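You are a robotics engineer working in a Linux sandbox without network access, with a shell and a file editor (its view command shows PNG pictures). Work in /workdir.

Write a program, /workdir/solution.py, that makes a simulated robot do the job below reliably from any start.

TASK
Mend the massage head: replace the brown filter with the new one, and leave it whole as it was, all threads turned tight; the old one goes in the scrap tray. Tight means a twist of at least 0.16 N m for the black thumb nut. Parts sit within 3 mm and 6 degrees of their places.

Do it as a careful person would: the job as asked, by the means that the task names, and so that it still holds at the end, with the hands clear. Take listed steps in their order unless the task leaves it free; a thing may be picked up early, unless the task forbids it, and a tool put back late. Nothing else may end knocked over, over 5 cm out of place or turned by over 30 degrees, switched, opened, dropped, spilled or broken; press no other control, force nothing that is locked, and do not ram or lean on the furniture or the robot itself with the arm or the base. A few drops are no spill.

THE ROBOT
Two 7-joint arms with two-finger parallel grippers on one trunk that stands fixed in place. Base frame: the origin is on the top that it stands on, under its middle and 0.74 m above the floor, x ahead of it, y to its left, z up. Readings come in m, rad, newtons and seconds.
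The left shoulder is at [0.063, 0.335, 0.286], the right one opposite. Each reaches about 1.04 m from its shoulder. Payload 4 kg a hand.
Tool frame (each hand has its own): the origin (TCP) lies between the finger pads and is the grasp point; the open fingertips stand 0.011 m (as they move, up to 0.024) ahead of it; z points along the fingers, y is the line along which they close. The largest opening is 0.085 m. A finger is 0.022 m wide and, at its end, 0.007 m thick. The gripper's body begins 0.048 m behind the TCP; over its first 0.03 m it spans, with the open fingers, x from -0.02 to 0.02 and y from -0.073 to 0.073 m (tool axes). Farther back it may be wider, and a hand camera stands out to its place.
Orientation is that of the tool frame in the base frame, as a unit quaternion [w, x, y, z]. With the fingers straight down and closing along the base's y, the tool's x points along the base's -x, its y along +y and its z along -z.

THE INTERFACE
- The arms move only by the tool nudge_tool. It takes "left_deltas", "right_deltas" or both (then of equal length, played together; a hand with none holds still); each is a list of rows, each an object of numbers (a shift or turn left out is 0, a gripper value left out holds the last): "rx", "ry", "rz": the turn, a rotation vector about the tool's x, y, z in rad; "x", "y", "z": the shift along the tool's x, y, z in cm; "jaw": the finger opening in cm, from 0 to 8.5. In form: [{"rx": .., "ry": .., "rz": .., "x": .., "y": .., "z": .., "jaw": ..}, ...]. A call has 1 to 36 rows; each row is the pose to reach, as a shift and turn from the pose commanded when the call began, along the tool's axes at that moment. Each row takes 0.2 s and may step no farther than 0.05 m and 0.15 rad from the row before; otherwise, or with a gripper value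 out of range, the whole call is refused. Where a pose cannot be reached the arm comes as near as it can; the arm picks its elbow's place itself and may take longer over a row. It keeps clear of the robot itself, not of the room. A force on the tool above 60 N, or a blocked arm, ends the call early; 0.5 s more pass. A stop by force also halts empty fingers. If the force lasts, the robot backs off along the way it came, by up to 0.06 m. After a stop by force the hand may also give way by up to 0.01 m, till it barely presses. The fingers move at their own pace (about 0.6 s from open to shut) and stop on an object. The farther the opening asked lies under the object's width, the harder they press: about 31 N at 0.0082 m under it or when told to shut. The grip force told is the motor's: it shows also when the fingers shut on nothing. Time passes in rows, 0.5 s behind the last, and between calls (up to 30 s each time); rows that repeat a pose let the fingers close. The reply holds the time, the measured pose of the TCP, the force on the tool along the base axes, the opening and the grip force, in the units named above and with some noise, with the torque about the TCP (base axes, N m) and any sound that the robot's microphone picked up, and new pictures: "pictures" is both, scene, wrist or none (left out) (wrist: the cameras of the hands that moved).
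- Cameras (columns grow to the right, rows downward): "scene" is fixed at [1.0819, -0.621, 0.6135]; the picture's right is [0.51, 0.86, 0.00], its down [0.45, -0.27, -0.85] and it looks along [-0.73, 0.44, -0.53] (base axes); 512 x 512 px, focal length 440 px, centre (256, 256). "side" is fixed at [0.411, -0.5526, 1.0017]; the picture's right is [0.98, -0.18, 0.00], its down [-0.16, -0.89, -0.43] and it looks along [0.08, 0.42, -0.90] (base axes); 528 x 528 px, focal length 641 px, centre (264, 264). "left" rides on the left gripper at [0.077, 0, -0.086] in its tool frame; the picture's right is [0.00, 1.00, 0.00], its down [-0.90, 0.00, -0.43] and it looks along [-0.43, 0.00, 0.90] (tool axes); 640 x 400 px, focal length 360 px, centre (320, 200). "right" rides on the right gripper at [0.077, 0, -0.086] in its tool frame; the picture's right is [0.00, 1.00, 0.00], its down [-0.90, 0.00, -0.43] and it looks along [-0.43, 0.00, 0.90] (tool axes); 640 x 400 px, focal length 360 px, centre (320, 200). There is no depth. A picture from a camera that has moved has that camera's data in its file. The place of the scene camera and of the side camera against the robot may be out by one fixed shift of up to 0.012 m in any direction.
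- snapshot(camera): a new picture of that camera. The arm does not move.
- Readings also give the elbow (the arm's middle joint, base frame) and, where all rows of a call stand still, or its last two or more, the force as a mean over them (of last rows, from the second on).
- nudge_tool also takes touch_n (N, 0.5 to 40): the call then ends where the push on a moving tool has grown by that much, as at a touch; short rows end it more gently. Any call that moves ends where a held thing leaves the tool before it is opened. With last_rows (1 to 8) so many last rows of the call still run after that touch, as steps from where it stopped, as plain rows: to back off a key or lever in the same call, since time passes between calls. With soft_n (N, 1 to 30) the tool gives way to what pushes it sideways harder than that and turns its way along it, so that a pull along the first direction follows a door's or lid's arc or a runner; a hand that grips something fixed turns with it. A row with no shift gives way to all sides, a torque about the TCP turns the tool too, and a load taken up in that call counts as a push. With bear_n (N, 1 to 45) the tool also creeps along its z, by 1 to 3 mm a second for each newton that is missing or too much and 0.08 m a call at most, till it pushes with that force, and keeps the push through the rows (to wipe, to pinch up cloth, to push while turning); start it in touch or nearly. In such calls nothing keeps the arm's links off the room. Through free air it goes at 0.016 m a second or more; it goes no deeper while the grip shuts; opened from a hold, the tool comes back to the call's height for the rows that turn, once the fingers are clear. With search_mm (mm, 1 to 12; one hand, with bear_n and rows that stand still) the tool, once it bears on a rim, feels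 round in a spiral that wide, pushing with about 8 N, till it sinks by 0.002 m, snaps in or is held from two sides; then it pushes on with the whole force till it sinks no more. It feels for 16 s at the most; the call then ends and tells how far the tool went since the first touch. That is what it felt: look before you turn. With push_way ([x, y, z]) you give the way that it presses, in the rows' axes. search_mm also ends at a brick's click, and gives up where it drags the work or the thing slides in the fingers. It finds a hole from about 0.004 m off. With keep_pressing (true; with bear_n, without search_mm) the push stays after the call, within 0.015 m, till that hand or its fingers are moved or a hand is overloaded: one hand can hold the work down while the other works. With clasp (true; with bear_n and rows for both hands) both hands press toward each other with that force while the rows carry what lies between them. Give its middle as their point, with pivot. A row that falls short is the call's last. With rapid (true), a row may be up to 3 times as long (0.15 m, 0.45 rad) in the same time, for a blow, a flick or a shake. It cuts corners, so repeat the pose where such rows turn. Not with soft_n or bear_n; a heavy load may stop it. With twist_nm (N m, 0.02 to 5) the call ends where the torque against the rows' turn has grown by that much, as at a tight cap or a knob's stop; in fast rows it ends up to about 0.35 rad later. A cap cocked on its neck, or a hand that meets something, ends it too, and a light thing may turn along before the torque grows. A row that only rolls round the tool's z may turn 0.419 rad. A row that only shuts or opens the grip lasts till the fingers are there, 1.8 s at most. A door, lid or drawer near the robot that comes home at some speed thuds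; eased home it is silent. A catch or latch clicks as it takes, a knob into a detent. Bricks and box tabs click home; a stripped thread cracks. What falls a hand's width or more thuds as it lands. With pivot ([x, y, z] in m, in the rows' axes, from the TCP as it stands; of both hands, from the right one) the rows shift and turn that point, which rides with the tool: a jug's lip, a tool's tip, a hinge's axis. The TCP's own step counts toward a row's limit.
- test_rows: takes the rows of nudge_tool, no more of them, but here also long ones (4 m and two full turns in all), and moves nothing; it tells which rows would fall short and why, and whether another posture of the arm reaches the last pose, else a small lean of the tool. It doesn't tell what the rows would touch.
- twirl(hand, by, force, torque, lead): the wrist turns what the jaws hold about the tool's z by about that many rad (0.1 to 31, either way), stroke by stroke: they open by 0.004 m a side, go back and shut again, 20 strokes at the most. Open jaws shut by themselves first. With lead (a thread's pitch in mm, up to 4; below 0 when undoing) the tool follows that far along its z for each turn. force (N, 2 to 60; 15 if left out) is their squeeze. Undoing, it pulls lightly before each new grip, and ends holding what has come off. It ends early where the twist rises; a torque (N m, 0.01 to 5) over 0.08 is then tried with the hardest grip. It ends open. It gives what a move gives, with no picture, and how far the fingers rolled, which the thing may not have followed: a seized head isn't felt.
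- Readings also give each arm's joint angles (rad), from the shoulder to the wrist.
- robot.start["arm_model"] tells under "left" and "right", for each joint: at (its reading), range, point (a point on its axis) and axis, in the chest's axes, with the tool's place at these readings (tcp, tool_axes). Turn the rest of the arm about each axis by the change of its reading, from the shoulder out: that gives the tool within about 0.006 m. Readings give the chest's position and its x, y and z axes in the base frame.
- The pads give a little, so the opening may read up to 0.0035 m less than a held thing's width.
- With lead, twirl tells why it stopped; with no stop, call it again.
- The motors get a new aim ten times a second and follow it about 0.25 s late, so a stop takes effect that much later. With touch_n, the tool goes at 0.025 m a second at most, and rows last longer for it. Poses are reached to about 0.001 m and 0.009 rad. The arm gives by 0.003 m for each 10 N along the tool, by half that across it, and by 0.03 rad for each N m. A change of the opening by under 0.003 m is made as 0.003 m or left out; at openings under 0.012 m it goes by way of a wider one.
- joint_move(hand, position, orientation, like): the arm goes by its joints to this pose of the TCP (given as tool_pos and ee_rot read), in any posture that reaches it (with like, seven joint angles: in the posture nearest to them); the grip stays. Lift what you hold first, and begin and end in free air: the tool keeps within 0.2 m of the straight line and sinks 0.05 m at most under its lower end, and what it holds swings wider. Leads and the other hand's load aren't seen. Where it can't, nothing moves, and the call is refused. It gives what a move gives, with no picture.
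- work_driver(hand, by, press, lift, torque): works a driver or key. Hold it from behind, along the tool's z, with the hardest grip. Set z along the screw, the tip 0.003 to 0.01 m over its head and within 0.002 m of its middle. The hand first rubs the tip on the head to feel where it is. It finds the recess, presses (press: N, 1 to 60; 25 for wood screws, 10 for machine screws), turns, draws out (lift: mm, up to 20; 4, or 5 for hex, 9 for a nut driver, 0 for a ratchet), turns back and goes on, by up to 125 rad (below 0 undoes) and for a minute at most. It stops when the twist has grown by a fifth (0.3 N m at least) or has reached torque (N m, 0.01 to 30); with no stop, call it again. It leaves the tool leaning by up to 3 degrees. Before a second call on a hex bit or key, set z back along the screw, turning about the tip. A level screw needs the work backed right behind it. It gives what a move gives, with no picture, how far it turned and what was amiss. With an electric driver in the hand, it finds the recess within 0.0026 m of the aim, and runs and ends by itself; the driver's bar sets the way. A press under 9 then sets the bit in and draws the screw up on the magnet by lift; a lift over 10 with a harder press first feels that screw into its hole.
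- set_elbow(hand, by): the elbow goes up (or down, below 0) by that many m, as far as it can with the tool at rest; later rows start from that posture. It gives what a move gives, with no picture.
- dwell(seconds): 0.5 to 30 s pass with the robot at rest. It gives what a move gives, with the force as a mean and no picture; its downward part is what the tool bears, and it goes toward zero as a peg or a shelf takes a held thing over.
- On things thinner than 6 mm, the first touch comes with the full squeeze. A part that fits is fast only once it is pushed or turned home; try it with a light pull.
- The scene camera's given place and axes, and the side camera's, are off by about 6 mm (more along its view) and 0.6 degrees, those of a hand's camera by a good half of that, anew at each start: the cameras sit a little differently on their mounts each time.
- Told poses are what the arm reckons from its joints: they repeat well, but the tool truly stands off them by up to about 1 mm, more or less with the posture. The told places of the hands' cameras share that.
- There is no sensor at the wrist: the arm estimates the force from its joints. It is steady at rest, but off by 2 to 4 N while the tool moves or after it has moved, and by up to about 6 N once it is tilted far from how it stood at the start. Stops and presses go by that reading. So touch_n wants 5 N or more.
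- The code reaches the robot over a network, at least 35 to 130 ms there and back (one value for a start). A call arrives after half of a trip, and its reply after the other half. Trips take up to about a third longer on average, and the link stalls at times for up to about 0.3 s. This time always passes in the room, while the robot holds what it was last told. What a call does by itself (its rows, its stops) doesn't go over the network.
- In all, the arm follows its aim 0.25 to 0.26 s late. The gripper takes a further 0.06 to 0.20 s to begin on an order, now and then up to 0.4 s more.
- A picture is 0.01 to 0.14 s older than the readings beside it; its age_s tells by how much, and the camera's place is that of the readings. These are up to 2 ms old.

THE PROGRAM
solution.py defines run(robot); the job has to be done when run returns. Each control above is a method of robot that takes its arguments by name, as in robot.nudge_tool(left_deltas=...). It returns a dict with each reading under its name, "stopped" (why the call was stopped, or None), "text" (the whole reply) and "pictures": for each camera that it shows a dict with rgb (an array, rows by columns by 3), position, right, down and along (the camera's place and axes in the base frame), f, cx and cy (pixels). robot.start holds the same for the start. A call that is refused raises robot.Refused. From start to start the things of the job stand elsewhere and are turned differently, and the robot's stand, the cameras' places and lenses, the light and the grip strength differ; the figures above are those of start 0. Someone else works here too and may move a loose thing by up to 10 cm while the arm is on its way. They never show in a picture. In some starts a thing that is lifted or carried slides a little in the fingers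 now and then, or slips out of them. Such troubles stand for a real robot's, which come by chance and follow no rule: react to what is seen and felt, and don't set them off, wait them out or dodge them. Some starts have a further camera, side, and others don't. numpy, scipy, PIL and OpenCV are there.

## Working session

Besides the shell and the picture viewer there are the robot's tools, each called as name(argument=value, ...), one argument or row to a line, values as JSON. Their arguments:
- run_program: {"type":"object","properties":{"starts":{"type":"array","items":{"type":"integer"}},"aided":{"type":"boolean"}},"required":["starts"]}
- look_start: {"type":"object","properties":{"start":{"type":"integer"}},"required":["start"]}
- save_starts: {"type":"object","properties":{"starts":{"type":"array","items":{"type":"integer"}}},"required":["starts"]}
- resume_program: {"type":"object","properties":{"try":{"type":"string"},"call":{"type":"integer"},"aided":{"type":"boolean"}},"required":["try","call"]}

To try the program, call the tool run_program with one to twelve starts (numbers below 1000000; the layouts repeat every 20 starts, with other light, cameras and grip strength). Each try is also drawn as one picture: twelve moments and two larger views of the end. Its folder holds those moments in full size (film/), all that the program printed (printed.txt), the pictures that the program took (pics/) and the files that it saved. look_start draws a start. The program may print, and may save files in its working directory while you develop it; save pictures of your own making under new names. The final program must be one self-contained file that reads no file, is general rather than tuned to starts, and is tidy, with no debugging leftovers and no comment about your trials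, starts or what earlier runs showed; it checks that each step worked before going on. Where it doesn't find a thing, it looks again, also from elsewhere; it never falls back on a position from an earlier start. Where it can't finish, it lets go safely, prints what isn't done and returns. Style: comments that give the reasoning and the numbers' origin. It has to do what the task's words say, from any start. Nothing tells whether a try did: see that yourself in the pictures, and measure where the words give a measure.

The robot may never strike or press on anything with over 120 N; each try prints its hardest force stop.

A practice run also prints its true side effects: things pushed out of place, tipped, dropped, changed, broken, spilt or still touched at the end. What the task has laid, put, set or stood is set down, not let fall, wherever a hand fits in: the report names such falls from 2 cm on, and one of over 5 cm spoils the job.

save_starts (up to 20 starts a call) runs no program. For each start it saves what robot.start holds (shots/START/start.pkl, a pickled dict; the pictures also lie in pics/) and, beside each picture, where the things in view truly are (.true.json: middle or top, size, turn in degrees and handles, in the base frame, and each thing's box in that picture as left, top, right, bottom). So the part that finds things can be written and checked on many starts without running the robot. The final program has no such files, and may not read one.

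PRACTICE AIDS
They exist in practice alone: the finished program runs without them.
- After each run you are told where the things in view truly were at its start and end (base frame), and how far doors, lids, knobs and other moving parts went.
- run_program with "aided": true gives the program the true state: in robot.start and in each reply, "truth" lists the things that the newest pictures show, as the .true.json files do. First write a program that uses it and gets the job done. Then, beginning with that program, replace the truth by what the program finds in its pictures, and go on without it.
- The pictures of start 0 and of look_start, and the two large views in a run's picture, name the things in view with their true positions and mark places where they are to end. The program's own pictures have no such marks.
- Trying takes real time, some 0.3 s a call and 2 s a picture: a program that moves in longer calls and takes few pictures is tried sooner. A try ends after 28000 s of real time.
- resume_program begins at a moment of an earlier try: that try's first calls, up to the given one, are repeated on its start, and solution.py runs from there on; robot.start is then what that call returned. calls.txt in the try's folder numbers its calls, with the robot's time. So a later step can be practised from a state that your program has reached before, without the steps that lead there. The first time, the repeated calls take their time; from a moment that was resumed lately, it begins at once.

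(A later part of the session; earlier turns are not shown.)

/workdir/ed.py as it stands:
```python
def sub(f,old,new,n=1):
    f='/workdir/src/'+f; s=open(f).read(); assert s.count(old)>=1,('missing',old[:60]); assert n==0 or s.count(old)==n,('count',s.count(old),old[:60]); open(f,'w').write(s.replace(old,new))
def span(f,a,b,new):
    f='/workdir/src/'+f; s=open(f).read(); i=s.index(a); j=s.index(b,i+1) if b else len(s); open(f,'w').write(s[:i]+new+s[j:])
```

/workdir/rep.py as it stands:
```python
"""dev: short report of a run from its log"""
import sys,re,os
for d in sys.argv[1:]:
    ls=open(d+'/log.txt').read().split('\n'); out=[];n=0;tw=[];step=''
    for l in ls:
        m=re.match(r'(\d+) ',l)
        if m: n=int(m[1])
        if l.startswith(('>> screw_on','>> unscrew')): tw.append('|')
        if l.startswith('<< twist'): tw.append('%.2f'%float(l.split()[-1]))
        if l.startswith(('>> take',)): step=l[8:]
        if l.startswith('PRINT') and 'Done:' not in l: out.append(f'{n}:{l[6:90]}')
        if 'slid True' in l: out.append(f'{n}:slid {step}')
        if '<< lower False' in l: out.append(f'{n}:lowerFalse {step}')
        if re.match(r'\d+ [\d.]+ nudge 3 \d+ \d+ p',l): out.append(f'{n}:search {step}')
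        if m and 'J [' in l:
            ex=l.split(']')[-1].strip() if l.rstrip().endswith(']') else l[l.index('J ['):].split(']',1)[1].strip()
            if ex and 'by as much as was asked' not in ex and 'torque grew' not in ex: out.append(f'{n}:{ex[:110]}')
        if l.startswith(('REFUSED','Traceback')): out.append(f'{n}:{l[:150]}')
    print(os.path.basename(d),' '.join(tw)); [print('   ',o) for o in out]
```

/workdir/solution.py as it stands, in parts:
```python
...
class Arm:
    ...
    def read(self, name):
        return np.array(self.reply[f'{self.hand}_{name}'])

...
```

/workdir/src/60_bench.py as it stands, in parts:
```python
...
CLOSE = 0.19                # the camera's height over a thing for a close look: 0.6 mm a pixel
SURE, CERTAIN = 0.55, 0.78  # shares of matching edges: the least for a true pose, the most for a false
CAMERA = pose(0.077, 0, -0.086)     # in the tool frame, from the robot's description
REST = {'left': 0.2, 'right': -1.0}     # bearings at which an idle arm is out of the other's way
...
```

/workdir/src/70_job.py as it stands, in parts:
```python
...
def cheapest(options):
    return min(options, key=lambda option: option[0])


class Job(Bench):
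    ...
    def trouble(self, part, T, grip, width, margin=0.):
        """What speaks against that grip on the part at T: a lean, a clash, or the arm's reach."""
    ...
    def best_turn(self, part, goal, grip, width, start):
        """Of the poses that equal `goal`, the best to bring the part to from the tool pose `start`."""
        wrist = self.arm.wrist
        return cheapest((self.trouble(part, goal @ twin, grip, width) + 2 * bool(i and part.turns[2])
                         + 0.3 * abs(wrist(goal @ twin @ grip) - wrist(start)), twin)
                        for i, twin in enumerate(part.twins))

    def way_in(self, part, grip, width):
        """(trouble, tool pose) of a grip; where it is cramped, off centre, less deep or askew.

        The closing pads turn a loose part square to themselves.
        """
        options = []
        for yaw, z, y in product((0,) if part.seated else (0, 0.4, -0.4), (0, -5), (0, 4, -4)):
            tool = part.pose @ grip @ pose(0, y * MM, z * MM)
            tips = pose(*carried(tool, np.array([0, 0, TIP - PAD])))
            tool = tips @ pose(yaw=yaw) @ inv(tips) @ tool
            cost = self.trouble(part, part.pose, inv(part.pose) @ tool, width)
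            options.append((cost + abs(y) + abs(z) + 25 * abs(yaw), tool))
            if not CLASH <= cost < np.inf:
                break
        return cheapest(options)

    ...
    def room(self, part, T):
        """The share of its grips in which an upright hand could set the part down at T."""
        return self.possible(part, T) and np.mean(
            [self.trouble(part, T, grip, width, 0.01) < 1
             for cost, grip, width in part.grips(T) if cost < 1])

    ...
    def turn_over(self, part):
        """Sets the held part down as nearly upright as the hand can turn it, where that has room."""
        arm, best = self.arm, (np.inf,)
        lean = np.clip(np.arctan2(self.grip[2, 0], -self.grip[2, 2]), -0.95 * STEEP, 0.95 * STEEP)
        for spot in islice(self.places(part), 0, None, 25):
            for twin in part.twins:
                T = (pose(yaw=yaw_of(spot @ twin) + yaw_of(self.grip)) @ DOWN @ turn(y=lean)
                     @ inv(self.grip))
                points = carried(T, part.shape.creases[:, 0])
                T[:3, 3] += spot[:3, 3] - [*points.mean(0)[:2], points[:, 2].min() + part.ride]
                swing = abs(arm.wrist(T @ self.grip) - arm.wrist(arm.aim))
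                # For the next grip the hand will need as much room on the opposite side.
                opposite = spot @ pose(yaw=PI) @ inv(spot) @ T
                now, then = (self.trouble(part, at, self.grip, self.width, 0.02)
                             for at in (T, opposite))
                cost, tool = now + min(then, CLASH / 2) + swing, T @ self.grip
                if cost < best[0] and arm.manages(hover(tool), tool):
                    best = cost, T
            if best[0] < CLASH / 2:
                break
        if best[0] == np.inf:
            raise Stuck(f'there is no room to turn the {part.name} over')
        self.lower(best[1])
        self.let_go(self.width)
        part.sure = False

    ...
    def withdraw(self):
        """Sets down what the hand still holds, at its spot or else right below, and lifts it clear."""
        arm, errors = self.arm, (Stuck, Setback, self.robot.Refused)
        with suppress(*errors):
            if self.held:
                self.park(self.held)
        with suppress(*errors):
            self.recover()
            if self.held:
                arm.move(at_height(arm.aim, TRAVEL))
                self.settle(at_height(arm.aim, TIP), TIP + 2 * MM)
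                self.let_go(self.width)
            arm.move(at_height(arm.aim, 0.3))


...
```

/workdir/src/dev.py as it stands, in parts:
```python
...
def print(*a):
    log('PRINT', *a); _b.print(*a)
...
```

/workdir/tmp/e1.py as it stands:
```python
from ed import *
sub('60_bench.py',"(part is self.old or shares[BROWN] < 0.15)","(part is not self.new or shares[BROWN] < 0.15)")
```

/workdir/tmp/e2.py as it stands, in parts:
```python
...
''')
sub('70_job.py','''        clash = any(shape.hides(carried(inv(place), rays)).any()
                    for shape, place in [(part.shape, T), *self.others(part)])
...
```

```bash
cd /workdir && cat > tmp/e3.py <<'E'
from ed import *
sub('60_bench.py','SURE, CERTAIN = 0.55, 0.78  # shares of matching edges: the least for a true pose, the most for a false\n',
'''SURE = 0.55                 # the least share of matching edges that a true pose has
CERTAIN = 0.78              # the greatest share that a false pose reaches
''')
span('70_job.py','        """Of the poses that equal `goal`','    def way_in','''        """(cost, turn) of the best pose that equals `goal`, coming from the tool pose `start`."""
        wrist = self.arm.wrist
        return cheapest((self.trouble(part, goal @ twin, grip, width)
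                         + 0.3 * abs(wrist(goal @ twin @ grip) - wrist(start))
                         + 2 * bool(i and part.turns[2]), twin)     # rather as it was
                        for i, twin in enumerate(part.twins))

''')
sub('70_job.py','"""Sets the held part down as nearly upright as the hand can turn it, where that has room."""','"""Sets the held part down as nearly upright as the hand can turn it."""')
sub('70_job.py','"""Sets down what the hand still holds, at its spot or else right below, and lifts it clear."""','"""Sets down what is still held, at its spot or else right below, and lifts the hand."""')
E
./py tmp/e3.py; awk 'length>100{print FILENAME":"FNR": "$0}' src/[1-7]0_*.py
cat src/[1-7]0_*.py > final.py; python3 -m py_compile final.py; wc -l final.py
cat > tmp/unused.py <<'E'
import ast,re,collections
s=open('final.py').read(); t=ast.parse(s)
names=collections.Counter(re.findall(r'[A-Za-z_]\w*',s))
for n in ast.walk(t):
    if isinstance(n,(ast.FunctionDef,ast.ClassDef)) and names[n.name]<2: print('unused',n.name)
    if isinstance(n,ast.Name) and isinstance(n.ctx,ast.Store) and names[n.id]<2: print('unused var',n.id)
    if isinstance(n,ast.alias) and names[n.asname or n.name]<2: print('unused import',n.name)
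    if isinstance(n,ast.FunctionDef):
        c=collections.Counter(x.id for x in ast.walk(n) if isinstance(x,ast.Name) and isinstance(x.ctx,ast.Load))
        for a in n.args.args:
            if a.arg!='self' and not c[a.arg]: print('unused arg',n.name,a.arg)
        for x in ast.walk(n):
            if isinstance(x,ast.Name) and isinstance(x.ctx,ast.Store) and x.id!='_' and not c[x.id]: print('unused local',n.name,x.id)
E
python3 tmp/unused.py
(cat src/[1-7]0_*.py src/dev.py; echo "_DROPS={3,4};_SEED=0;_SHORT=False;_OFF=0"; cat src/inject.py) > solution.py; cp -r src src_034
```

```text
1555 final.py
unused arg limbs eye
```

run_program(
  starts=[85,94,88,92],
  aided=true,
)

```text
start 85: the program ran to its end; ended at 1199 s after 496 calls; force stops 0; side effects: none; picture: runs/034_start85/film.png
truly, at the start (base frame, m): massage head middle [0.271, -0.094, 0.043], turned 85.0 degrees; new filter middle [0.306, -0.278, 0.019], turned 16.0 degrees; green roller middle [0.282, -0.119, 0.055], turned 85.0 degrees; green roller middle [0.285, -0.071, 0.055], turned 85.0 degrees; grey sealing frame middle [0.284, -0.095, 0.069], turned 85.0 degrees; black thumb nut middle [0.278, -0.165, 0.075], turned 85.0 degrees; black thumb nut middle [0.289, -0.026, 0.075], turned 85.0 degrees; brown filter middle [0.284, -0.095, 0.027], turned 85.0 degrees; scrap tray top [0.212, 0.084, 0.012], turned 93.0 degrees; service board middle [0.268, -0.103, 0.004], turned 93.0 degrees; scrap tray middle [0.212, 0.084, 0.019], turned 93.0 degrees
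truly, at the end (base frame, m): massage head middle [0.271, -0.094, 0.043], turned 85.0 degrees; new filter middle [0.284, -0.095, 0.027], turned 85.0 degrees; green roller middle [0.282, -0.119, 0.054], turned 85.0 degrees; green roller middle [0.286, -0.071, 0.054], turned 85.0 degrees; grey sealing frame middle [0.284, -0.095, 0.069], turned 85.0 degrees; black thumb nut middle [0.278, -0.164, 0.075], turned 177.0 degrees; black thumb nut middle [0.289, -0.025, 0.075], turned 132.0 degrees; brown filter middle [0.213, 0.083, 0.023], turned 94.0 degrees; scrap tray top [0.21, 0.083, 0.012], turned 93.0 degrees; service board middle [0.269, -0.104, 0.004], turned 93.0 degrees; scrap tray middle [0.21, 0.083, 0.019], turned 93.0 degrees

start 94: the program ran to its end; ended at 1009 s after 429 calls; force stops 0; side effects: none; picture: runs/034_start94/film.png
truly, at the start (base frame, m): massage head middle [0.267, -0.1, 0.043], turned 79.0 degrees; new filter middle [0.236, -0.289, 0.019], turned 125.0 degrees; green roller middle [0.275, -0.126, 0.055], turned 79.0 degrees; green roller middle [0.284, -0.079, 0.055], turned 79.0 degrees; grey sealing frame middle [0.28, -0.103, 0.069], turned 79.0 degrees; black thumb nut middle [0.267, -0.172, 0.075], turned 79.0 degrees; black thumb nut middle [0.293, -0.034, 0.075], turned 79.0 degrees; brown filter middle [0.28, -0.103, 0.027], turned 79.0 degrees; scrap tray top [0.216, 0.066, 0.012], turned 89.0 degrees; service board middle [0.257, -0.125, 0.004], turned 89.0 degrees; scrap tray middle [0.216, 0.066, 0.019], turned 89.0 degrees
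truly, at the end (base frame, m): massage head middle [0.267, -0.1, 0.043], turned 79.0 degrees; new filter middle [0.28, -0.102, 0.027], turned -101.0 degrees; green roller middle [0.274, -0.125, 0.054], turned 79.0 degrees; green roller middle [0.285, -0.079, 0.054], turned 79.0 degrees; grey sealing frame middle [0.28, -0.102, 0.069], turned 79.0 degrees; black thumb nut middle [0.266, -0.171, 0.075], turned -179.0 degrees; black thumb nut middle [0.294, -0.034, 0.075], turned -154.0 degrees; brown filter middle [0.218, 0.067, 0.023], turned 88.0 degrees; scrap tray top [0.217, 0.066, 0.012], turned 89.0 degrees; service board middle [0.257, -0.125, 0.004], turned 89.0 degrees; scrap tray middle [0.217, 0.066, 0.019], turned 89.0 degrees

start 88: the program ran to its end; ended at 1102 s after 485 calls; force stops 0; side effects: none; picture: runs/034_start88/film.png
truly, at the start (base frame, m): massage head middle [0.268, -0.091, 0.043], turned 92.0 degrees; new filter middle [0.293, -0.287, 0.019], turned 22.0 degrees; green roller middle [0.282, -0.115, 0.055], turned 92.0 degrees; green roller middle [0.28, -0.067, 0.055], turned 92.0 degrees; grey sealing frame middle [0.281, -0.091, 0.069], turned 92.0 degrees; black thumb nut middle [0.284, -0.161, 0.075], turned 92.0 degrees; black thumb nut middle [0.279, -0.021, 0.075], turned 92.0 degrees; brown filter middle [0.281, -0.091, 0.027], turned 92.0 degrees; scrap tray top [0.225, 0.091, 0.012], turned 87.0 degrees; service board middle [0.261, -0.101, 0.004], turned 87.0 degrees; scrap tray middle [0.225, 0.091, 0.019], turned 87.0 degrees
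truly, at the end (base frame, m): massage head middle [0.268, -0.091, 0.043], turned 92.0 degrees; new filter middle [0.281, -0.09, 0.027], turned 92.0 degrees; green roller middle [0.281, -0.114, 0.054], turned 92.0 degrees; green roller middle [0.281, -0.066, 0.054], turned 92.0 degrees; grey sealing frame middle [0.281, -0.09, 0.069], turned 92.0 degrees; black thumb nut middle [0.284, -0.16, 0.075], turned -157.0 degrees; black thumb nut middle [0.279, -0.02, 0.075], turned 135.0 degrees; brown filter middle [0.225, 0.091, 0.023], turned 87.0 degrees; scrap tray top [0.223, 0.091, 0.012], turned 87.0 degrees; service board middle [0.261, -0.101, 0.004], turned 87.0 degrees; scrap tray middle [0.223, 0.091, 0.019], turned 87.0 degrees

start 92: the program ran to its end; ended at 1140 s after 510 calls; force stops 0; side effects: none; picture: runs/034_start92/film.png
truly, at the start (base frame, m): massage head middle [0.421, -0.239, 0.043], turned -11.0 degrees; new filter middle [0.197, -0.168, 0.019], turned -76.0 degrees; green roller middle [0.395, -0.248, 0.055], turned -11.0 degrees; green roller middle [0.442, -0.257, 0.055], turned -11.0 degrees; grey sealing frame middle [0.419, -0.252, 0.069], turned -11.0 degrees; black thumb nut middle [0.35, -0.239, 0.075], turned -11.0 degrees; black thumb nut middle [0.487, -0.266, 0.075], turned -11.0 degrees; brown filter middle [0.419, -0.252, 0.027], turned -11.0 degrees; scrap tray top [0.632, -0.206, 0.012], turned -3.0 degrees; service board middle [0.441, -0.242, 0.004], turned -3.0 degrees; service leaflet middle [0.495, 0.283, 0.133], turned 5.0 degrees; scrap tray middle [0.632, -0.206, 0.019], turned -3.0 degrees
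truly, at the end (base frame, m): massage head middle [0.424, -0.239, 0.043], turned -12.0 degrees; new filter middle [0.421, -0.251, 0.027], turned 169.0 degrees; green roller middle [0.398, -0.246, 0.054], turned -12.0 degrees; green roller middle [0.444, -0.256, 0.054], turned -12.0 degrees; grey sealing frame middle [0.42, -0.252, 0.069], turned -11.0 degrees; black thumb nut middle [0.352, -0.237, 0.075], turned -139.0 degrees; black thumb nut middle [0.49, -0.265, 0.075], turned -78.0 degrees; brown filter middle [0.632, -0.208, 0.023], turned 178.0 degrees; scrap tray top [0.633, -0.206, 0.012], turned -3.0 degrees; service board middle [0.441, -0.242, 0.004], turned -3.0 degrees; scrap tray middle [0.633, -0.206, 0.019], turned -3.0 degrees; service leaflet middle [0.495, 0.283, 0.133], turned 5.0 degrees
```

```bash
cd /workdir; ./py rep.py runs/034* | grep -v offset | cut -c1-140; cat src/[1-7]0_*.py > solution.py; cmp solution.py final.py; grep -n "truth\|open(\|pickle" solution.py
```

```text
034_start85 | 0.03 | | 0.00 | | | | | | | | 0.03 0.28 0.38 | | 0.02 0.20 0.18 0.17 0.30 0.33
    47:injected drop thumb nut [-81.6 -57.2  97.3   5.9   0. ]
    48:Setback: injected.
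    105:injected drop thumb nut [24.8 32.6 96.7 14.   0.1]
    106:Setback: injected.
    120:Setback: the thumb nut does not come free.
    129:Setback: the thumb nut does not come free.
    138:Setback: the fingers missed the thumb nut.
    151:Setback: the fingers missed the thumb nut.
    164:Setback: the fingers missed the thumb nut.
    239:stopped in row 4 (left hand): the held thing left the tool; the commanded pose is now the measured one
    239:Setback: stopped in row 4 (left hand): the held thing left the tool; the commanded p
    344:injected drop thumb nut [-87.4 -76.5  58.6  98.    0. ]
    345:Setback: injected.
    415:injected drop thumb nut [ 70.1   0.6  83.4 -59.8   0.1]
    416:Setback: the thumb nut slipped out.
034_start88 | -0.01 | 0.04 | | | 0.03 0.11 0.05 0.10 0.21 0.14 0.10 0.41 0.42 | | | | -0.07 0.01 0.40 0.41
    51:injected drop thumb nut [-125.2  -12.8   -6.    -5.     0.2]
    82:injected drop thumb nut [70.4  0.3 82.6 -0.   0.3]
    83:Setback: injected.
    255:injected drop thumb nut [-69.5   0.2  85.4  -0.3   0.2]
    256:Setback: the thumb nut slipped out.
    349:injected drop thumb nut [-54.   89.   58.8 115.7   0.2]
    350:Setback: injected.
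    376:Setback: the arm fell short.
    398:Setback: the thumb nut needs another grip.
034_start92 | 0.00 | | 0.00 | | | | | | 0.02 0.31 0.36 | | 0.02 0.26 0.41
    48:heard: thud
    49:injected drop thumb nut [-54.8 -91.6  97.3  38.7   0.2]
    50:Setback: injected.
    101:injected drop thumb nut [ 77.6 -24.8  97.3  22.9   0.2]
    102:Setback: injected.
    125:Setback: the thumb nut needs another grip.
    141:right hand out of reach, approached as far as the arm can: row 28 (row 28: the arm would meet the robot's body
    141:Setback: the arm fell short.
    142:REFUSED joint_move it found no way there; nothing moved
    149:slid thumb nut
    319:heard: thud
    320:injected drop thumb nut [ -63.   -37.3   96.8 -116.5    0.3]
    321:Setback: injected.
    358:Setback: the thumb nut needs another grip.
    440:injected drop thumb nut [ 87.2 -46.8  97.2 -54.8   0.1]
    441:Setback: injected.
034_start94 | -0.01 | | 0.00 | | | -0.02 0.26 0.12 0.11 0.31 0.33 | 0.03 0.17 0.10 0.15 0.28 0.25
    45:injected drop thumb nut [-70.3   0.2  82.8   0.1   0.2]
    46:Setback: injected.
    98:injected drop thumb nut [71.1  0.  96.7 -0.1  0.2]
    99:Setback: injected.
    251:Setback: the frame does not come free.
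    284:injected drop thumb nut [-69.8   0.2  90.6  60.4   0.3]
    285:Setback: the thumb nut slipped out.
    369:injected drop thumb nut [69.7  0.3 62.3  0.3  0.3]
```

run_program(
  starts=[100,101,102,103,104,105,106,107,108,109,110,111],
)

```text
start 100: the program ran to its end; ended at 878 s after 382 calls; force stops 0; side effects: none; picture: runs/035_start100/film.png
truly, at the start (base frame, m): massage head middle [0.393, -0.223, 0.043], turned 8.0 degrees; new filter middle [0.224, -0.153, 0.019], turned 23.0 degrees; green roller middle [0.371, -0.239, 0.055], turned 8.0 degrees; green roller middle [0.419, -0.233, 0.055], turned 8.0 degrees; grey sealing frame middle [0.395, -0.236, 0.069], turned 8.0 degrees; black thumb nut middle [0.326, -0.246, 0.075], turned 8.0 degrees; black thumb nut middle [0.464, -0.226, 0.075], turned 8.0 degrees; brown filter middle [0.395, -0.236, 0.027], turned 8.0 degrees; scrap tray top [0.631, -0.162, 0.012], turned -1.0 degrees; service leaflet middle [0.445, 0.284, 0.133], turned -1.0 degrees; service board middle [0.44, -0.204, 0.004], turned -1.0 degrees; scrap tray middle [0.631, -0.162, 0.019], turned -1.0 degrees
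truly, at the end (base frame, m): massage head middle [0.395, -0.223, 0.043], turned 9.0 degrees; new filter middle [0.395, -0.235, 0.027], turned 9.0 degrees; green roller middle [0.373, -0.239, 0.054], turned 9.0 degrees; green roller middle [0.42, -0.232, 0.054], turned 9.0 degrees; grey sealing frame middle [0.397, -0.236, 0.069], turned 9.0 degrees; black thumb nut middle [0.327, -0.246, 0.075], turned 109.0 degrees; black thumb nut middle [0.466, -0.225, 0.075], turned 137.0 degrees; brown filter middle [0.631, -0.16, 0.023], turned -2.0 degrees; scrap tray top [0.632, -0.162, 0.012], turned -1.0 degrees; service board middle [0.441, -0.204, 0.004], turned -1.0 degrees; service leaflet middle [0.445, 0.284, 0.133], turned -1.0 degrees; scrap tray middle [0.632, -0.162, 0.019], turned -1.0 degrees
Setback: the fingers missed the roller.
Done: the new filter is in, both nuts are tight and the old filter is in the tray.

start 101: the program ran to its end; ended at 932 s after 414 calls; force stops 0; side effects: none; picture: runs/035_start101/film.png
truly, at the start (base frame, m): massage head middle [0.472, -0.22, 0.043], turned 8.0 degrees; new filter middle [0.264, -0.237, 0.019], turned 69.0 degrees; green roller middle [0.45, -0.236, 0.055], turned 8.0 degrees; green roller middle [0.498, -0.23, 0.055], turned 8.0 degrees; grey sealing frame middle [0.474, -0.233, 0.069], turned 8.0 degrees; black thumb nut middle [0.405, -0.242, 0.075], turned 8.0 degrees; black thumb nut middle [0.544, -0.223, 0.075], turned 8.0 degrees; brown filter middle [0.474, -0.233, 0.027], turned 8.0 degrees; scrap tray top [0.645, -0.159, 0.012], turned 0.0 degrees; service board middle [0.456, -0.205, 0.004], turned 0.0 degrees; service leaflet middle [0.459, 0.264, 0.133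], turned 0.0 degrees; scrap tray middle [0.645, -0.159, 0.019], turned 0.0 degrees
truly, at the end (base frame, m): massage head middle [0.472, -0.22, 0.043], turned 8.0 degrees; new filter middle [0.474, -0.233, 0.027], turned -172.0 degrees; green roller middle [0.45, -0.237, 0.054], turned 8.0 degrees; green roller middle [0.497, -0.23, 0.054], turned 8.0 degrees; grey sealing frame middle [0.474, -0.233, 0.069], turned 9.0 degrees; black thumb nut middle [0.404, -0.243, 0.075], turned -170.0 degrees; black thumb nut middle [0.543, -0.223, 0.075], turned 140.0 degrees; brown filter middle [0.646, -0.157, 0.023], turned 1.0 degrees; scrap tray top [0.646, -0.159, 0.012], turned 0.0 degrees; service board middle [0.456, -0.205, 0.004], turned 0.0 degrees; scrap tray middle [0.646, -0.159, 0.019], turned 0.0 degrees; service leaflet middle [0.459, 0.264, 0.133], turned 0.0 degrees
Setback: stopped in row 7 (right hand): the held thing left the tool; the commanded pose is now the measured one.
Setback: the roller does not go in.
Setback: the fingers missed the thumb nut.
Done: the new filter is in, both nuts are tight and the old filter is in the tray.

start 102: the program ran to its end; ended at 863 s after 360 calls; force stops 0; side effects: none; picture: runs/035_start102/film.png
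truly, at the start (base frame, m): massage head middle [0.4, -0.221, 0.043], turned 9.0 degrees; new filter middle [0.145, -0.168, 0.018], turned 12.0 degrees; green roller middle [0.378, -0.237, 0.055], turned 9.0 degrees; green roller middle [0.426, -0.23, 0.055], turned 9.0 degrees; grey sealing frame middle [0.402, -0.234, 0.069], turned 9.0 degrees; black thumb nut middle [0.333, -0.245, 0.075], turned 9.0 degrees; black thumb nut middle [0.471, -0.223, 0.075], turned 9.0 degrees; brown filter middle [0.402, -0.234, 0.027], turned 9.0 degrees; scrap tray top [0.606, -0.169, 0.012], turned -2.0 degrees; service board middle [0.414, -0.207, 0.004], turned -2.0 degrees; service leaflet middle [0.526, 0.271, 0.133], turned 2.0 degrees; scrap tray middle [0.606, -0.169, 0.019], turned -2.0 degrees
truly, at the end (base frame, m): massage head middle [0.4, -0.221, 0.043], turned 8.0 degrees; new filter middle [0.402, -0.234, 0.027], turned -172.0 degrees; green roller middle [0.378, -0.238, 0.054], turned 8.0 degrees; green roller middle [0.426, -0.231, 0.054], turned 8.0 degrees; grey sealing frame middle [0.403, -0.234, 0.069], turned 8.0 degrees; black thumb nut middle [0.333, -0.243, 0.075], turned 81.0 degrees; black thumb nut middle [0.471, -0.224, 0.075], turned 143.0 degrees; brown filter middle [0.607, -0.168, 0.023], turned -2.0 degrees; scrap tray top [0.606, -0.169, 0.012], turned -2.0 degrees; service board middle [0.415, -0.207, 0.004], turned -2.0 degrees; scrap tray middle [0.606, -0.169, 0.019], turned -2.0 degrees; service leaflet middle [0.526, 0.271, 0.133], turned 2.0 degrees
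Done: the new filter is in, both nuts are tight and the old filter is in the tray.

start 103: the program ran to its end; ended at 827 s after 332 calls; force stops 0; side effects: none; picture: runs/035_start103/film.png
truly, at the start (base frame, m): massage head middle [0.563, -0.241, 0.043], turned -13.0 degrees; new filter middle [0.319, -0.213, 0.019], turned 79.0 degrees; green roller middle [0.537, -0.249, 0.055], turned -13.0 degrees; green roller middle [0.584, -0.259, 0.055], turned -13.0 degrees; grey sealing frame middle [0.56, -0.254, 0.069], turned -13.0 degrees; black thumb nut middle [0.492, -0.238, 0.075], turned -13.0 degrees; black thumb nut middle [0.628, -0.27, 0.075], turned -13.0 degrees; brown filter middle [0.56, -0.254, 0.027], turned -13.0 degrees; scrap tray top [0.726, -0.184, 0.012], turned -4.0 degrees; service leaflet middle [0.5, 0.253, 0.133], turned 1.0 degrees; service board middle [0.533, -0.217, 0.004], turned -4.0 degrees
truly, at the end (base frame, m): massage head middle [0.562, -0.242, 0.043], turned -13.0 degrees; new filter middle [0.559, -0.255, 0.027], turned -13.0 degrees; green roller middle [0.535, -0.25, 0.054], turned -13.0 degrees; green roller middle [0.583, -0.26, 0.054], turned -13.0 degrees; grey sealing frame middle [0.559, -0.255, 0.069], turned -12.0 degrees; black thumb nut middle [0.49, -0.239, 0.075], turned 149.0 degrees; black thumb nut middle [0.627, -0.27, 0.075], turned 87.0 degrees; brown filter middle [0.725, -0.185, 0.023], turned 177.0 degrees; scrap tray top [0.726, -0.184, 0.012], turned -4.0 degrees; service board middle [0.534, -0.217, 0.004], turned -4.0 degrees; scrap tray middle [0.726, -0.184, 0.019], turned -4.0 degrees; service leaflet middle [0.5, 0.253, 0.133], turned 1.0 degrees
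Done: the new filter is in, both nuts are tight and the old filter is in the tray.

start 104: the program ran to its end; ended at 933 s after 407 calls; force stops 0; side effects: none; picture: runs/035_start104/film.png
truly, at the start (base frame, m): massage head middle [0.261, -0.1, 0.043], turned 83.0 degrees; new filter middle [0.172, -0.337, 0.019], turned 90.0 degrees; green roller middle [0.271, -0.125, 0.055], turned 83.0 degrees; green roller middle [0.277, -0.077, 0.055], turned 83.0 degrees; grey sealing frame middle [0.274, -0.101, 0.069], turned 83.0 degrees; black thumb nut middle [0.265, -0.171, 0.075], turned 83.0 degrees; black thumb nut middle [0.283, -0.032, 0.075], turned 83.0 degrees; brown filter middle [0.274, -0.101, 0.027], turned 83.0 degrees; scrap tray top [0.195, 0.09, 0.012], turned 90.0 degrees; service board middle [0.24, -0.1, 0.004], turned 90.0 degrees; scrap tray middle [0.195, 0.09, 0.019], turned 90.0 degrees
truly, at the end (base frame, m): massage head middle [0.265, -0.101, 0.043], turned 80.0 degrees; new filter middle [0.278, -0.103, 0.027], turned -100.0 degrees; green roller middle [0.274, -0.126, 0.054], turned 80.0 degrees; green roller middle [0.282, -0.079, 0.054], turned 80.0 degrees; grey sealing frame middle [0.278, -0.102, 0.069], turned 80.0 degrees; black thumb nut middle [0.266, -0.172, 0.075], turned -121.0 degrees; black thumb nut middle [0.29, -0.034, 0.075], turned 178.0 degrees; brown filter middle [0.197, 0.089, 0.023], turned 90.0 degrees; scrap tray top [0.196, 0.089, 0.012], turned 90.0 degrees; service board middle [0.24, -0.101, 0.004], turned 90.0 degrees; scrap tray middle [0.196, 0.089, 0.019], turned 90.0 degrees
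Done: the new filter is in, both nuts are tight and the old filter is in the tray.

start 105: the program ran to its end; ended at 845 s after 337 calls; force stops 0; side effects: none; picture: runs/035_start105/film.png
truly, at the start (base frame, m): massage head middle [0.271, -0.094, 0.043], turned 85.0 degrees; new filter middle [0.306, -0.278, 0.019], turned 16.0 degrees; green roller middle [0.282, -0.119, 0.055], turned 85.0 degrees; green roller middle [0.285, -0.071, 0.055], turned 85.0 degrees; grey sealing frame middle [0.284, -0.095, 0.069], turned 85.0 degrees; black thumb nut middle [0.278, -0.165, 0.075], turned 85.0 degrees; black thumb nut middle [0.289, -0.026, 0.075], turned 85.0 degrees; brown filter middle [0.284, -0.095, 0.027], turned 85.0 degrees; scrap tray top [0.212, 0.084, 0.012], turned 93.0 degrees; scrap tray middle [0.212, 0.084, 0.019], turned 93.0 degrees; service board middle [0.268, -0.103, 0.004], turned 93.0 degrees
truly, at the end (base frame, m): massage head middle [0.271, -0.094, 0.043], turned 85.0 degrees; new filter middle [0.284, -0.095, 0.027], turned 85.0 degrees; green roller middle [0.282, -0.119, 0.054], turned 85.0 degrees; green roller middle [0.287, -0.071, 0.054], turned 85.0 degrees; grey sealing frame middle [0.285, -0.095, 0.069], turned 85.0 degrees; black thumb nut middle [0.278, -0.164, 0.075], turned -164.0 degrees; black thumb nut middle [0.29, -0.025, 0.075], turned -169.0 degrees; brown filter middle [0.213, 0.084, 0.023], turned 93.0 degrees; scrap tray top [0.209, 0.083, 0.012], turned 93.0 degrees; service board middle [0.268, -0.103, 0.004], turned 93.0 degrees; scrap tray middle [0.209, 0.083, 0.019], turned 93.0 degrees
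Done: the new filter is in, both nuts are tight and the old filter is in the tray.

start 106: the program ran to its end; ended at 853 s after 392 calls; force stops 0; side effects: none; picture: runs/035_start106/film.png
truly, at the start (base frame, m): massage head middle [0.387, -0.208, 0.043], turned 11.0 degrees; new filter middle [0.142, -0.124, 0.019], turned 168.0 degrees; green roller middle [0.366, -0.225, 0.055], turned 11.0 degrees; green roller middle [0.413, -0.216, 0.055], turned 11.0 degrees; grey sealing frame middle [0.389, -0.221, 0.069], turned 11.0 degrees; black thumb nut middle [0.321, -0.234, 0.075], turned 11.0 degrees; black thumb nut middle [0.458, -0.207, 0.075], turned 11.0 degrees; brown filter middle [0.389, -0.221, 0.027], turned 11.0 degrees; scrap tray top [0.59, -0.145, 0.012], turned 0.0 degrees; scrap tray middle [0.59, -0.145, 0.019], turned 0.0 degrees; service leaflet middle [0.506, 0.256, 0.133], turned -1.0 degrees; service board middle [0.4, -0.19, 0.004], turned 0.0 degrees
truly, at the end (base frame, m): massage head middle [0.386, -0.208, 0.043], turned 11.0 degrees; new filter middle [0.388, -0.219, 0.027], turned -169.0 degrees; green roller middle [0.365, -0.226, 0.054], turned 11.0 degrees; green roller middle [0.412, -0.216, 0.054], turned 11.0 degrees; grey sealing frame middle [0.388, -0.22, 0.069], turned 12.0 degrees; black thumb nut middle [0.32, -0.234, 0.075], turned 120.0 degrees; black thumb nut middle [0.457, -0.206, 0.075], turned 149.0 degrees; brown filter middle [0.591, -0.144, 0.023], turned -1.0 degrees; scrap tray top [0.59, -0.145, 0.012], turned 0.0 degrees; service board middle [0.4, -0.19, 0.004], turned 0.0 degrees; scrap tray middle [0.59, -0.145, 0.019], turned 0.0 degrees; service leaflet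 middle [0.506, 0.256, 0.133], turned -1.0 degrees
Setback: the thumb nut has not come loose.
Done: the new filter is in, both nuts are tight and the old filter is in the tray.

start 107: the program ran to its end; ended at 865 s after 348 calls; force stops 0; side effects: none; picture: runs/035_start107/film.png
truly, at the start (base frame, m): massage head middle [0.277, -0.158, 0.043], turned 85.0 degrees; new filter middle [0.272, -0.345, 0.019], turned 17.0 degrees; green roller middle [0.288, -0.183, 0.055], turned 85.0 degrees; green roller middle [0.292, -0.136, 0.055], turned 85.0 degrees; grey sealing frame middle [0.29, -0.16, 0.069], turned 85.0 degrees; black thumb nut middle [0.284, -0.229, 0.075], turned 85.0 degrees; black thumb nut middle [0.296, -0.09, 0.075], turned 85.0 degrees; brown filter middle [0.29, -0.16, 0.027], turned 85.0 degrees; scrap tray top [0.224, 0.076, 0.012], turned 87.0 degrees; scrap tray middle [0.224, 0.076, 0.019], turned 87.0 degrees; service board middle [0.259, -0.116, 0.004], turned 87.0 degrees
truly, at the end (base frame, m): massage head middle [0.276, -0.16, 0.043], turned 85.0 degrees; new filter middle [0.29, -0.161, 0.027], turned -95.0 degrees; green roller middle [0.287, -0.185, 0.054], turned 85.0 degrees; green roller middle [0.291, -0.138, 0.054], turned 85.0 degrees; grey sealing frame middle [0.289, -0.162, 0.069], turned 85.0 degrees; black thumb nut middle [0.283, -0.231, 0.075], turned -166.0 degrees; black thumb nut middle [0.295, -0.091, 0.075], turned -147.0 degrees; brown filter middle [0.223, 0.076, 0.023], turned 87.0 degrees; scrap tray top [0.221, 0.076, 0.012], turned 85.0 degrees; service board middle [0.259, -0.116, 0.004], turned 87.0 degrees; scrap tray middle [0.221, 0.076, 0.019],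 turned 85.0 degrees
Done: the new filter is in, both nuts are tight and the old filter is in the tray.

start 108: the program ran to its end; ended at 834 s after 344 calls; force stops 0; side effects: none; picture: runs/035_start108/film.png
truly, at the start (base frame, m): massage head middle [0.268, -0.091, 0.043], turned 92.0 degrees; new filter middle [0.293, -0.286, 0.019], turned 22.0 degrees; green roller middle [0.282, -0.114, 0.055], turned 92.0 degrees; green roller middle [0.28, -0.067, 0.055], turned 92.0 degrees; grey sealing frame middle [0.281, -0.091, 0.069], turned 92.0 degrees; black thumb nut middle [0.284, -0.16, 0.075], turned 92.0 degrees; black thumb nut middle [0.279, -0.021, 0.075], turned 92.0 degrees; brown filter middle [0.281, -0.091, 0.027], turned 92.0 degrees; scrap tray top [0.225, 0.091, 0.012], turned 87.0 degrees; service board middle [0.261, -0.101, 0.004], turned 87.0 degrees; scrap tray middle [0.225, 0.091, 0.019], turned 87.0 degrees
truly, at the end (base frame, m): massage head middle [0.27, -0.092, 0.043], turned 92.0 degrees; new filter middle [0.283, -0.092, 0.027], turned 93.0 degrees; green roller middle [0.284, -0.116, 0.054], turned 92.0 degrees; green roller middle [0.282, -0.068, 0.054], turned 92.0 degrees; grey sealing frame middle [0.283, -0.092, 0.069], turned 93.0 degrees; black thumb nut middle [0.286, -0.162, 0.075], turned -167.0 degrees; black thumb nut middle [0.28, -0.022, 0.075], turned -132.0 degrees; brown filter middle [0.224, 0.09, 0.023], turned 87.0 degrees; scrap tray top [0.222, 0.091, 0.012], turned 88.0 degrees; service board middle [0.261, -0.101, 0.004], turned 87.0 degrees; scrap tray middle [0.222, 0.091, 0.019], turned 88.0 degrees
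Done: the new filter is in, both nuts are tight and the old filter is in the tray.

start 109: the program ran to its end; ended at 895 s after 361 calls; force stops 0; side effects: none; picture: runs/035_start109/film.png
truly, at the start (base frame, m): massage head middle [0.288, -0.114, 0.043], turned 85.0 degrees; new filter middle [0.266, -0.264, 0.019], turned -124.0 degrees; green roller middle [0.299, -0.139, 0.055], turned 85.0 degrees; green roller middle [0.303, -0.091, 0.055], turned 85.0 degrees; grey sealing frame middle [0.301, -0.115, 0.069], turned 85.0 degrees; black thumb nut middle [0.295, -0.185, 0.075], turned 85.0 degrees; black thumb nut middle [0.307, -0.045, 0.075], turned 85.0 degrees; brown filter middle [0.301, -0.115, 0.027], turned 85.0 degrees; scrap tray top [0.222, 0.046, 0.012], turned 89.0 degrees; service board middle [0.264, -0.145, 0.004], turned 89.0 degrees; scrap tray middle [0.222, 0.046, 0.019], turned 89.0 degrees
truly, at the end (base frame, m): massage head middle [0.289, -0.113, 0.043], turned 85.0 degrees; new filter middle [0.302, -0.115, 0.027], turned -95.0 degrees; green roller middle [0.299, -0.138, 0.054], turned 84.0 degrees; green roller middle [0.304, -0.091, 0.054], turned 85.0 degrees; grey sealing frame middle [0.302, -0.114, 0.069], turned 84.0 degrees; black thumb nut middle [0.295, -0.184, 0.075], turned -152.0 degrees; black thumb nut middle [0.308, -0.044, 0.075], turned 175.0 degrees; brown filter middle [0.224, 0.045, 0.023], turned 89.0 degrees; scrap tray top [0.222, 0.046, 0.012], turned 89.0 degrees; service board middle [0.264, -0.145, 0.004], turned 89.0 degrees; scrap tray middle [0.222, 0.046, 0.019], turned 89.0 degrees
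Setback: the thumb nut has not come loose.
Setback: the thumb nut has not come loose.
Done: the new filter is in, both nuts are tight and the old filter is in the tray.

start 110: the program ran to its end; ended at 810 s after 337 calls; force stops 0; side effects: none; picture: runs/035_start110/film.png
truly, at the start (base frame, m): massage head middle [0.423, -0.219, 0.043], turned 3.0 degrees; new filter middle [0.278, -0.183, 0.019], turned 32.0 degrees; green roller middle [0.4, -0.233, 0.055], turned 3.0 degrees; green roller middle [0.448, -0.23, 0.055], turned 3.0 degrees; grey sealing frame middle [0.424, -0.232, 0.069], turned 3.0 degrees; black thumb nut middle [0.354, -0.235, 0.075], turned 3.0 degrees; black thumb nut middle [0.494, -0.228, 0.075], turned 3.0 degrees; brown filter middle [0.424, -0.232, 0.027], turned 3.0 degrees; scrap tray top [0.593, -0.19, 0.012], turned -2.0 degrees; scrap tray middle [0.593, -0.19, 0.019], turned -2.0 degrees; service leaflet middle [0.44, 0.292, 0.133], turned 0.0 degrees; service board middle [0.401, -0.228, 0.004], turned -2.0 degrees
truly, at the end (base frame, m): massage head middle [0.423, -0.218, 0.043], turned 2.0 degrees; new filter middle [0.424, -0.231, 0.027], turned 2.0 degrees; green roller middle [0.4, -0.233, 0.054], turned 2.0 degrees; green roller middle [0.448, -0.23, 0.054], turned 2.0 degrees; grey sealing frame middle [0.424, -0.231, 0.069], turned 2.0 degrees; black thumb nut middle [0.354, -0.234, 0.075], turned 136.0 degrees; black thumb nut middle [0.494, -0.228, 0.075], turned 175.0 degrees; brown filter middle [0.593, -0.188, 0.023], turned -2.0 degrees; scrap tray top [0.593, -0.19, 0.012], turned -2.0 degrees; service board middle [0.401, -0.227, 0.004], turned -2.0 degrees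; scrap tray middle [0.593, -0.19, 0.019], turned -2.0 degrees; service leaflet middle [0.44, 0.292, 0.133], turned 0.0 degrees
Done: the new filter is in, both nuts are tight and the old filter is in the tray.

start 111: the program ran to its end; ended at 862 s after 361 calls; force stops 0; side effects: none; picture: runs/035_start111/film.png
truly, at the start (base frame, m): massage head middle [0.381, -0.237, 0.043], turned 2.0 degrees; new filter middle [0.163, -0.195, 0.019], turned 86.0 degrees; green roller middle [0.357, -0.251, 0.055], turned 2.0 degrees; green roller middle [0.405, -0.249, 0.055], turned 2.0 degrees; grey sealing frame middle [0.381, -0.25, 0.069], turned 2.0 degrees; black thumb nut middle [0.311, -0.253, 0.075], turned 2.0 degrees; black thumb nut middle [0.451, -0.247, 0.075], turned 2.0 degrees; brown filter middle [0.381, -0.25, 0.027], turned 2.0 degrees; scrap tray top [0.607, -0.16, 0.012], turned 2.0 degrees; scrap tray middle [0.607, -0.16, 0.019], turned 2.0 degrees; service leaflet middle [0.504, 0.264, 0.133], turned -5.0 degrees; service board middle [0.419, -0.213, 0.004], turned 2.0 degrees
truly, at the end (base frame, m): massage head middle [0.384, -0.237, 0.043], turned 3.0 degrees; new filter middle [0.385, -0.25, 0.027], turned 3.0 degrees; green roller middle [0.361, -0.252, 0.054], turned 3.0 degrees; green roller middle [0.409, -0.25, 0.054], turned 3.0 degrees; grey sealing frame middle [0.385, -0.25, 0.069], turned 3.0 degrees; black thumb nut middle [0.315, -0.254, 0.075], turned 138.0 degrees; black thumb nut middle [0.454, -0.247, 0.075], turned 174.0 degrees; brown filter middle [0.608, -0.158, 0.023], turned 2.0 degrees; scrap tray top [0.608, -0.16, 0.012], turned 2.0 degrees; service board middle [0.42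, -0.213, 0.004], turned 2.0 degrees; scrap tray middle [0.608, -0.16, 0.019], turned 2.0 degrees; service leaflet middle [0.504, 0.264, 0.133], turned -5.0 degrees
Done: the new filter is in, both nuts are tight and the old filter is in the tray.
```

View /workdir/runs/035_start101/film.png

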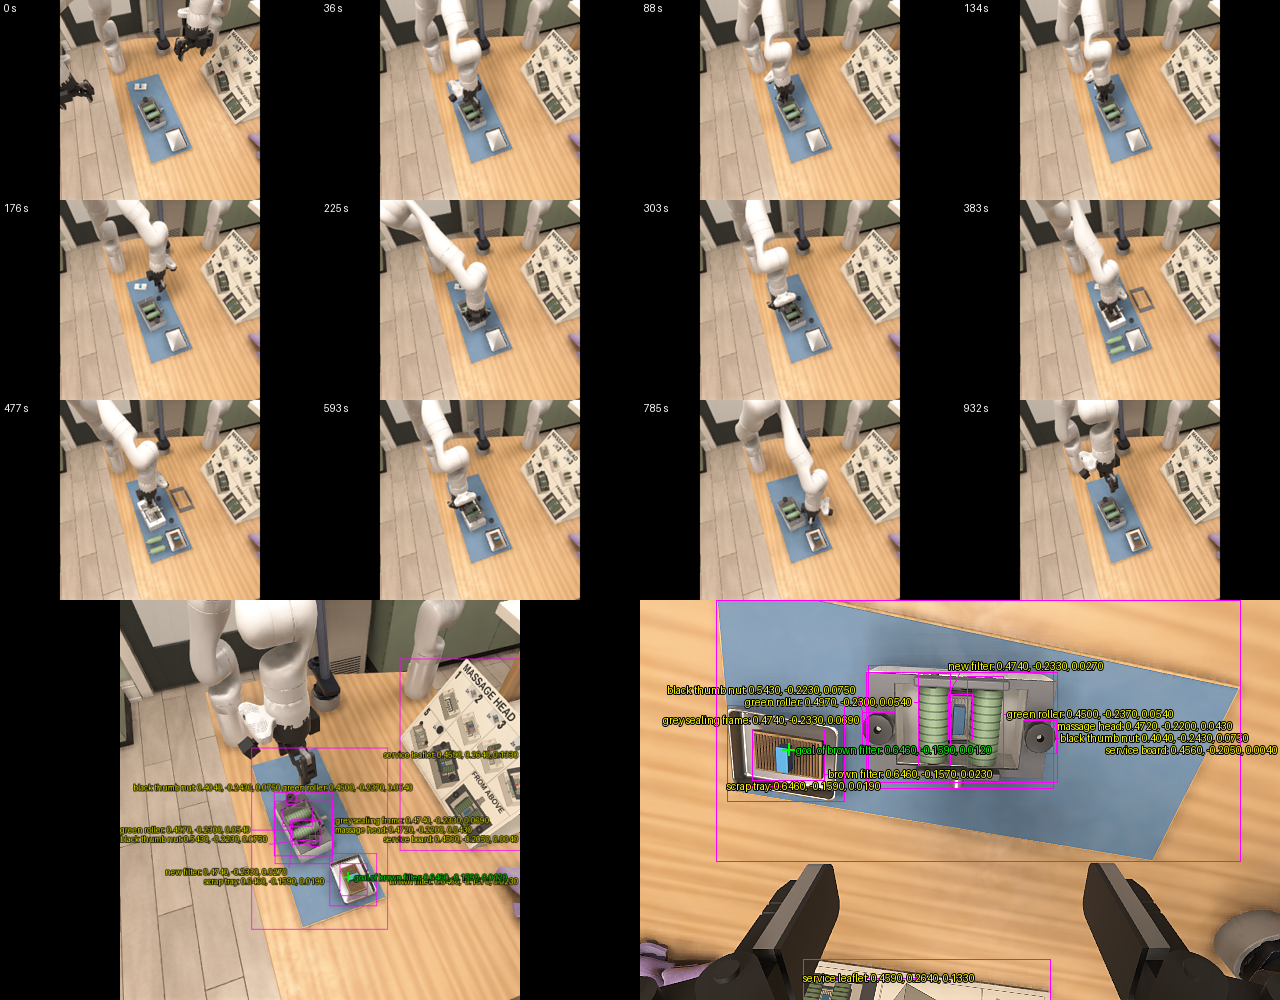

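```bash
cd /workdir && ls runs/035_start101 runs/035_start101/film; ls runs/035_start101/pics | wc -l; sed -n 1,12p runs/035_start101/calls.txt | cut -c1-260; grep -n -i "left the tool\|thud\|crack" runs/035*/calls.txt | cut -c1-260
```

```text
runs/035_start101:
calls.txt
film
film.png
pics
printed.txt
solution.py

runs/035_start101/film:
00_0s.png
01_36s.png
02_88s.png
03_134s.png
04_176s.png
05_225s.png
06_303s.png
07_383s.png
08_477s.png
09_593s.png
10_785s.png
11_932s.png
156
1 1.8 s nudge_tool
2 5.1 s joint_move
3 6.2 s nudge_tool
4 14.3 s joint_move
5 16.3 s nudge_tool
6 16.3 s snapshot
7 18.8 s nudge_tool
8 18.8 s snapshot
9 21.8 s nudge_tool
10 22.1 s snapshot
11 35.6 s nudge_tool
12 35.6 s snapshot
```

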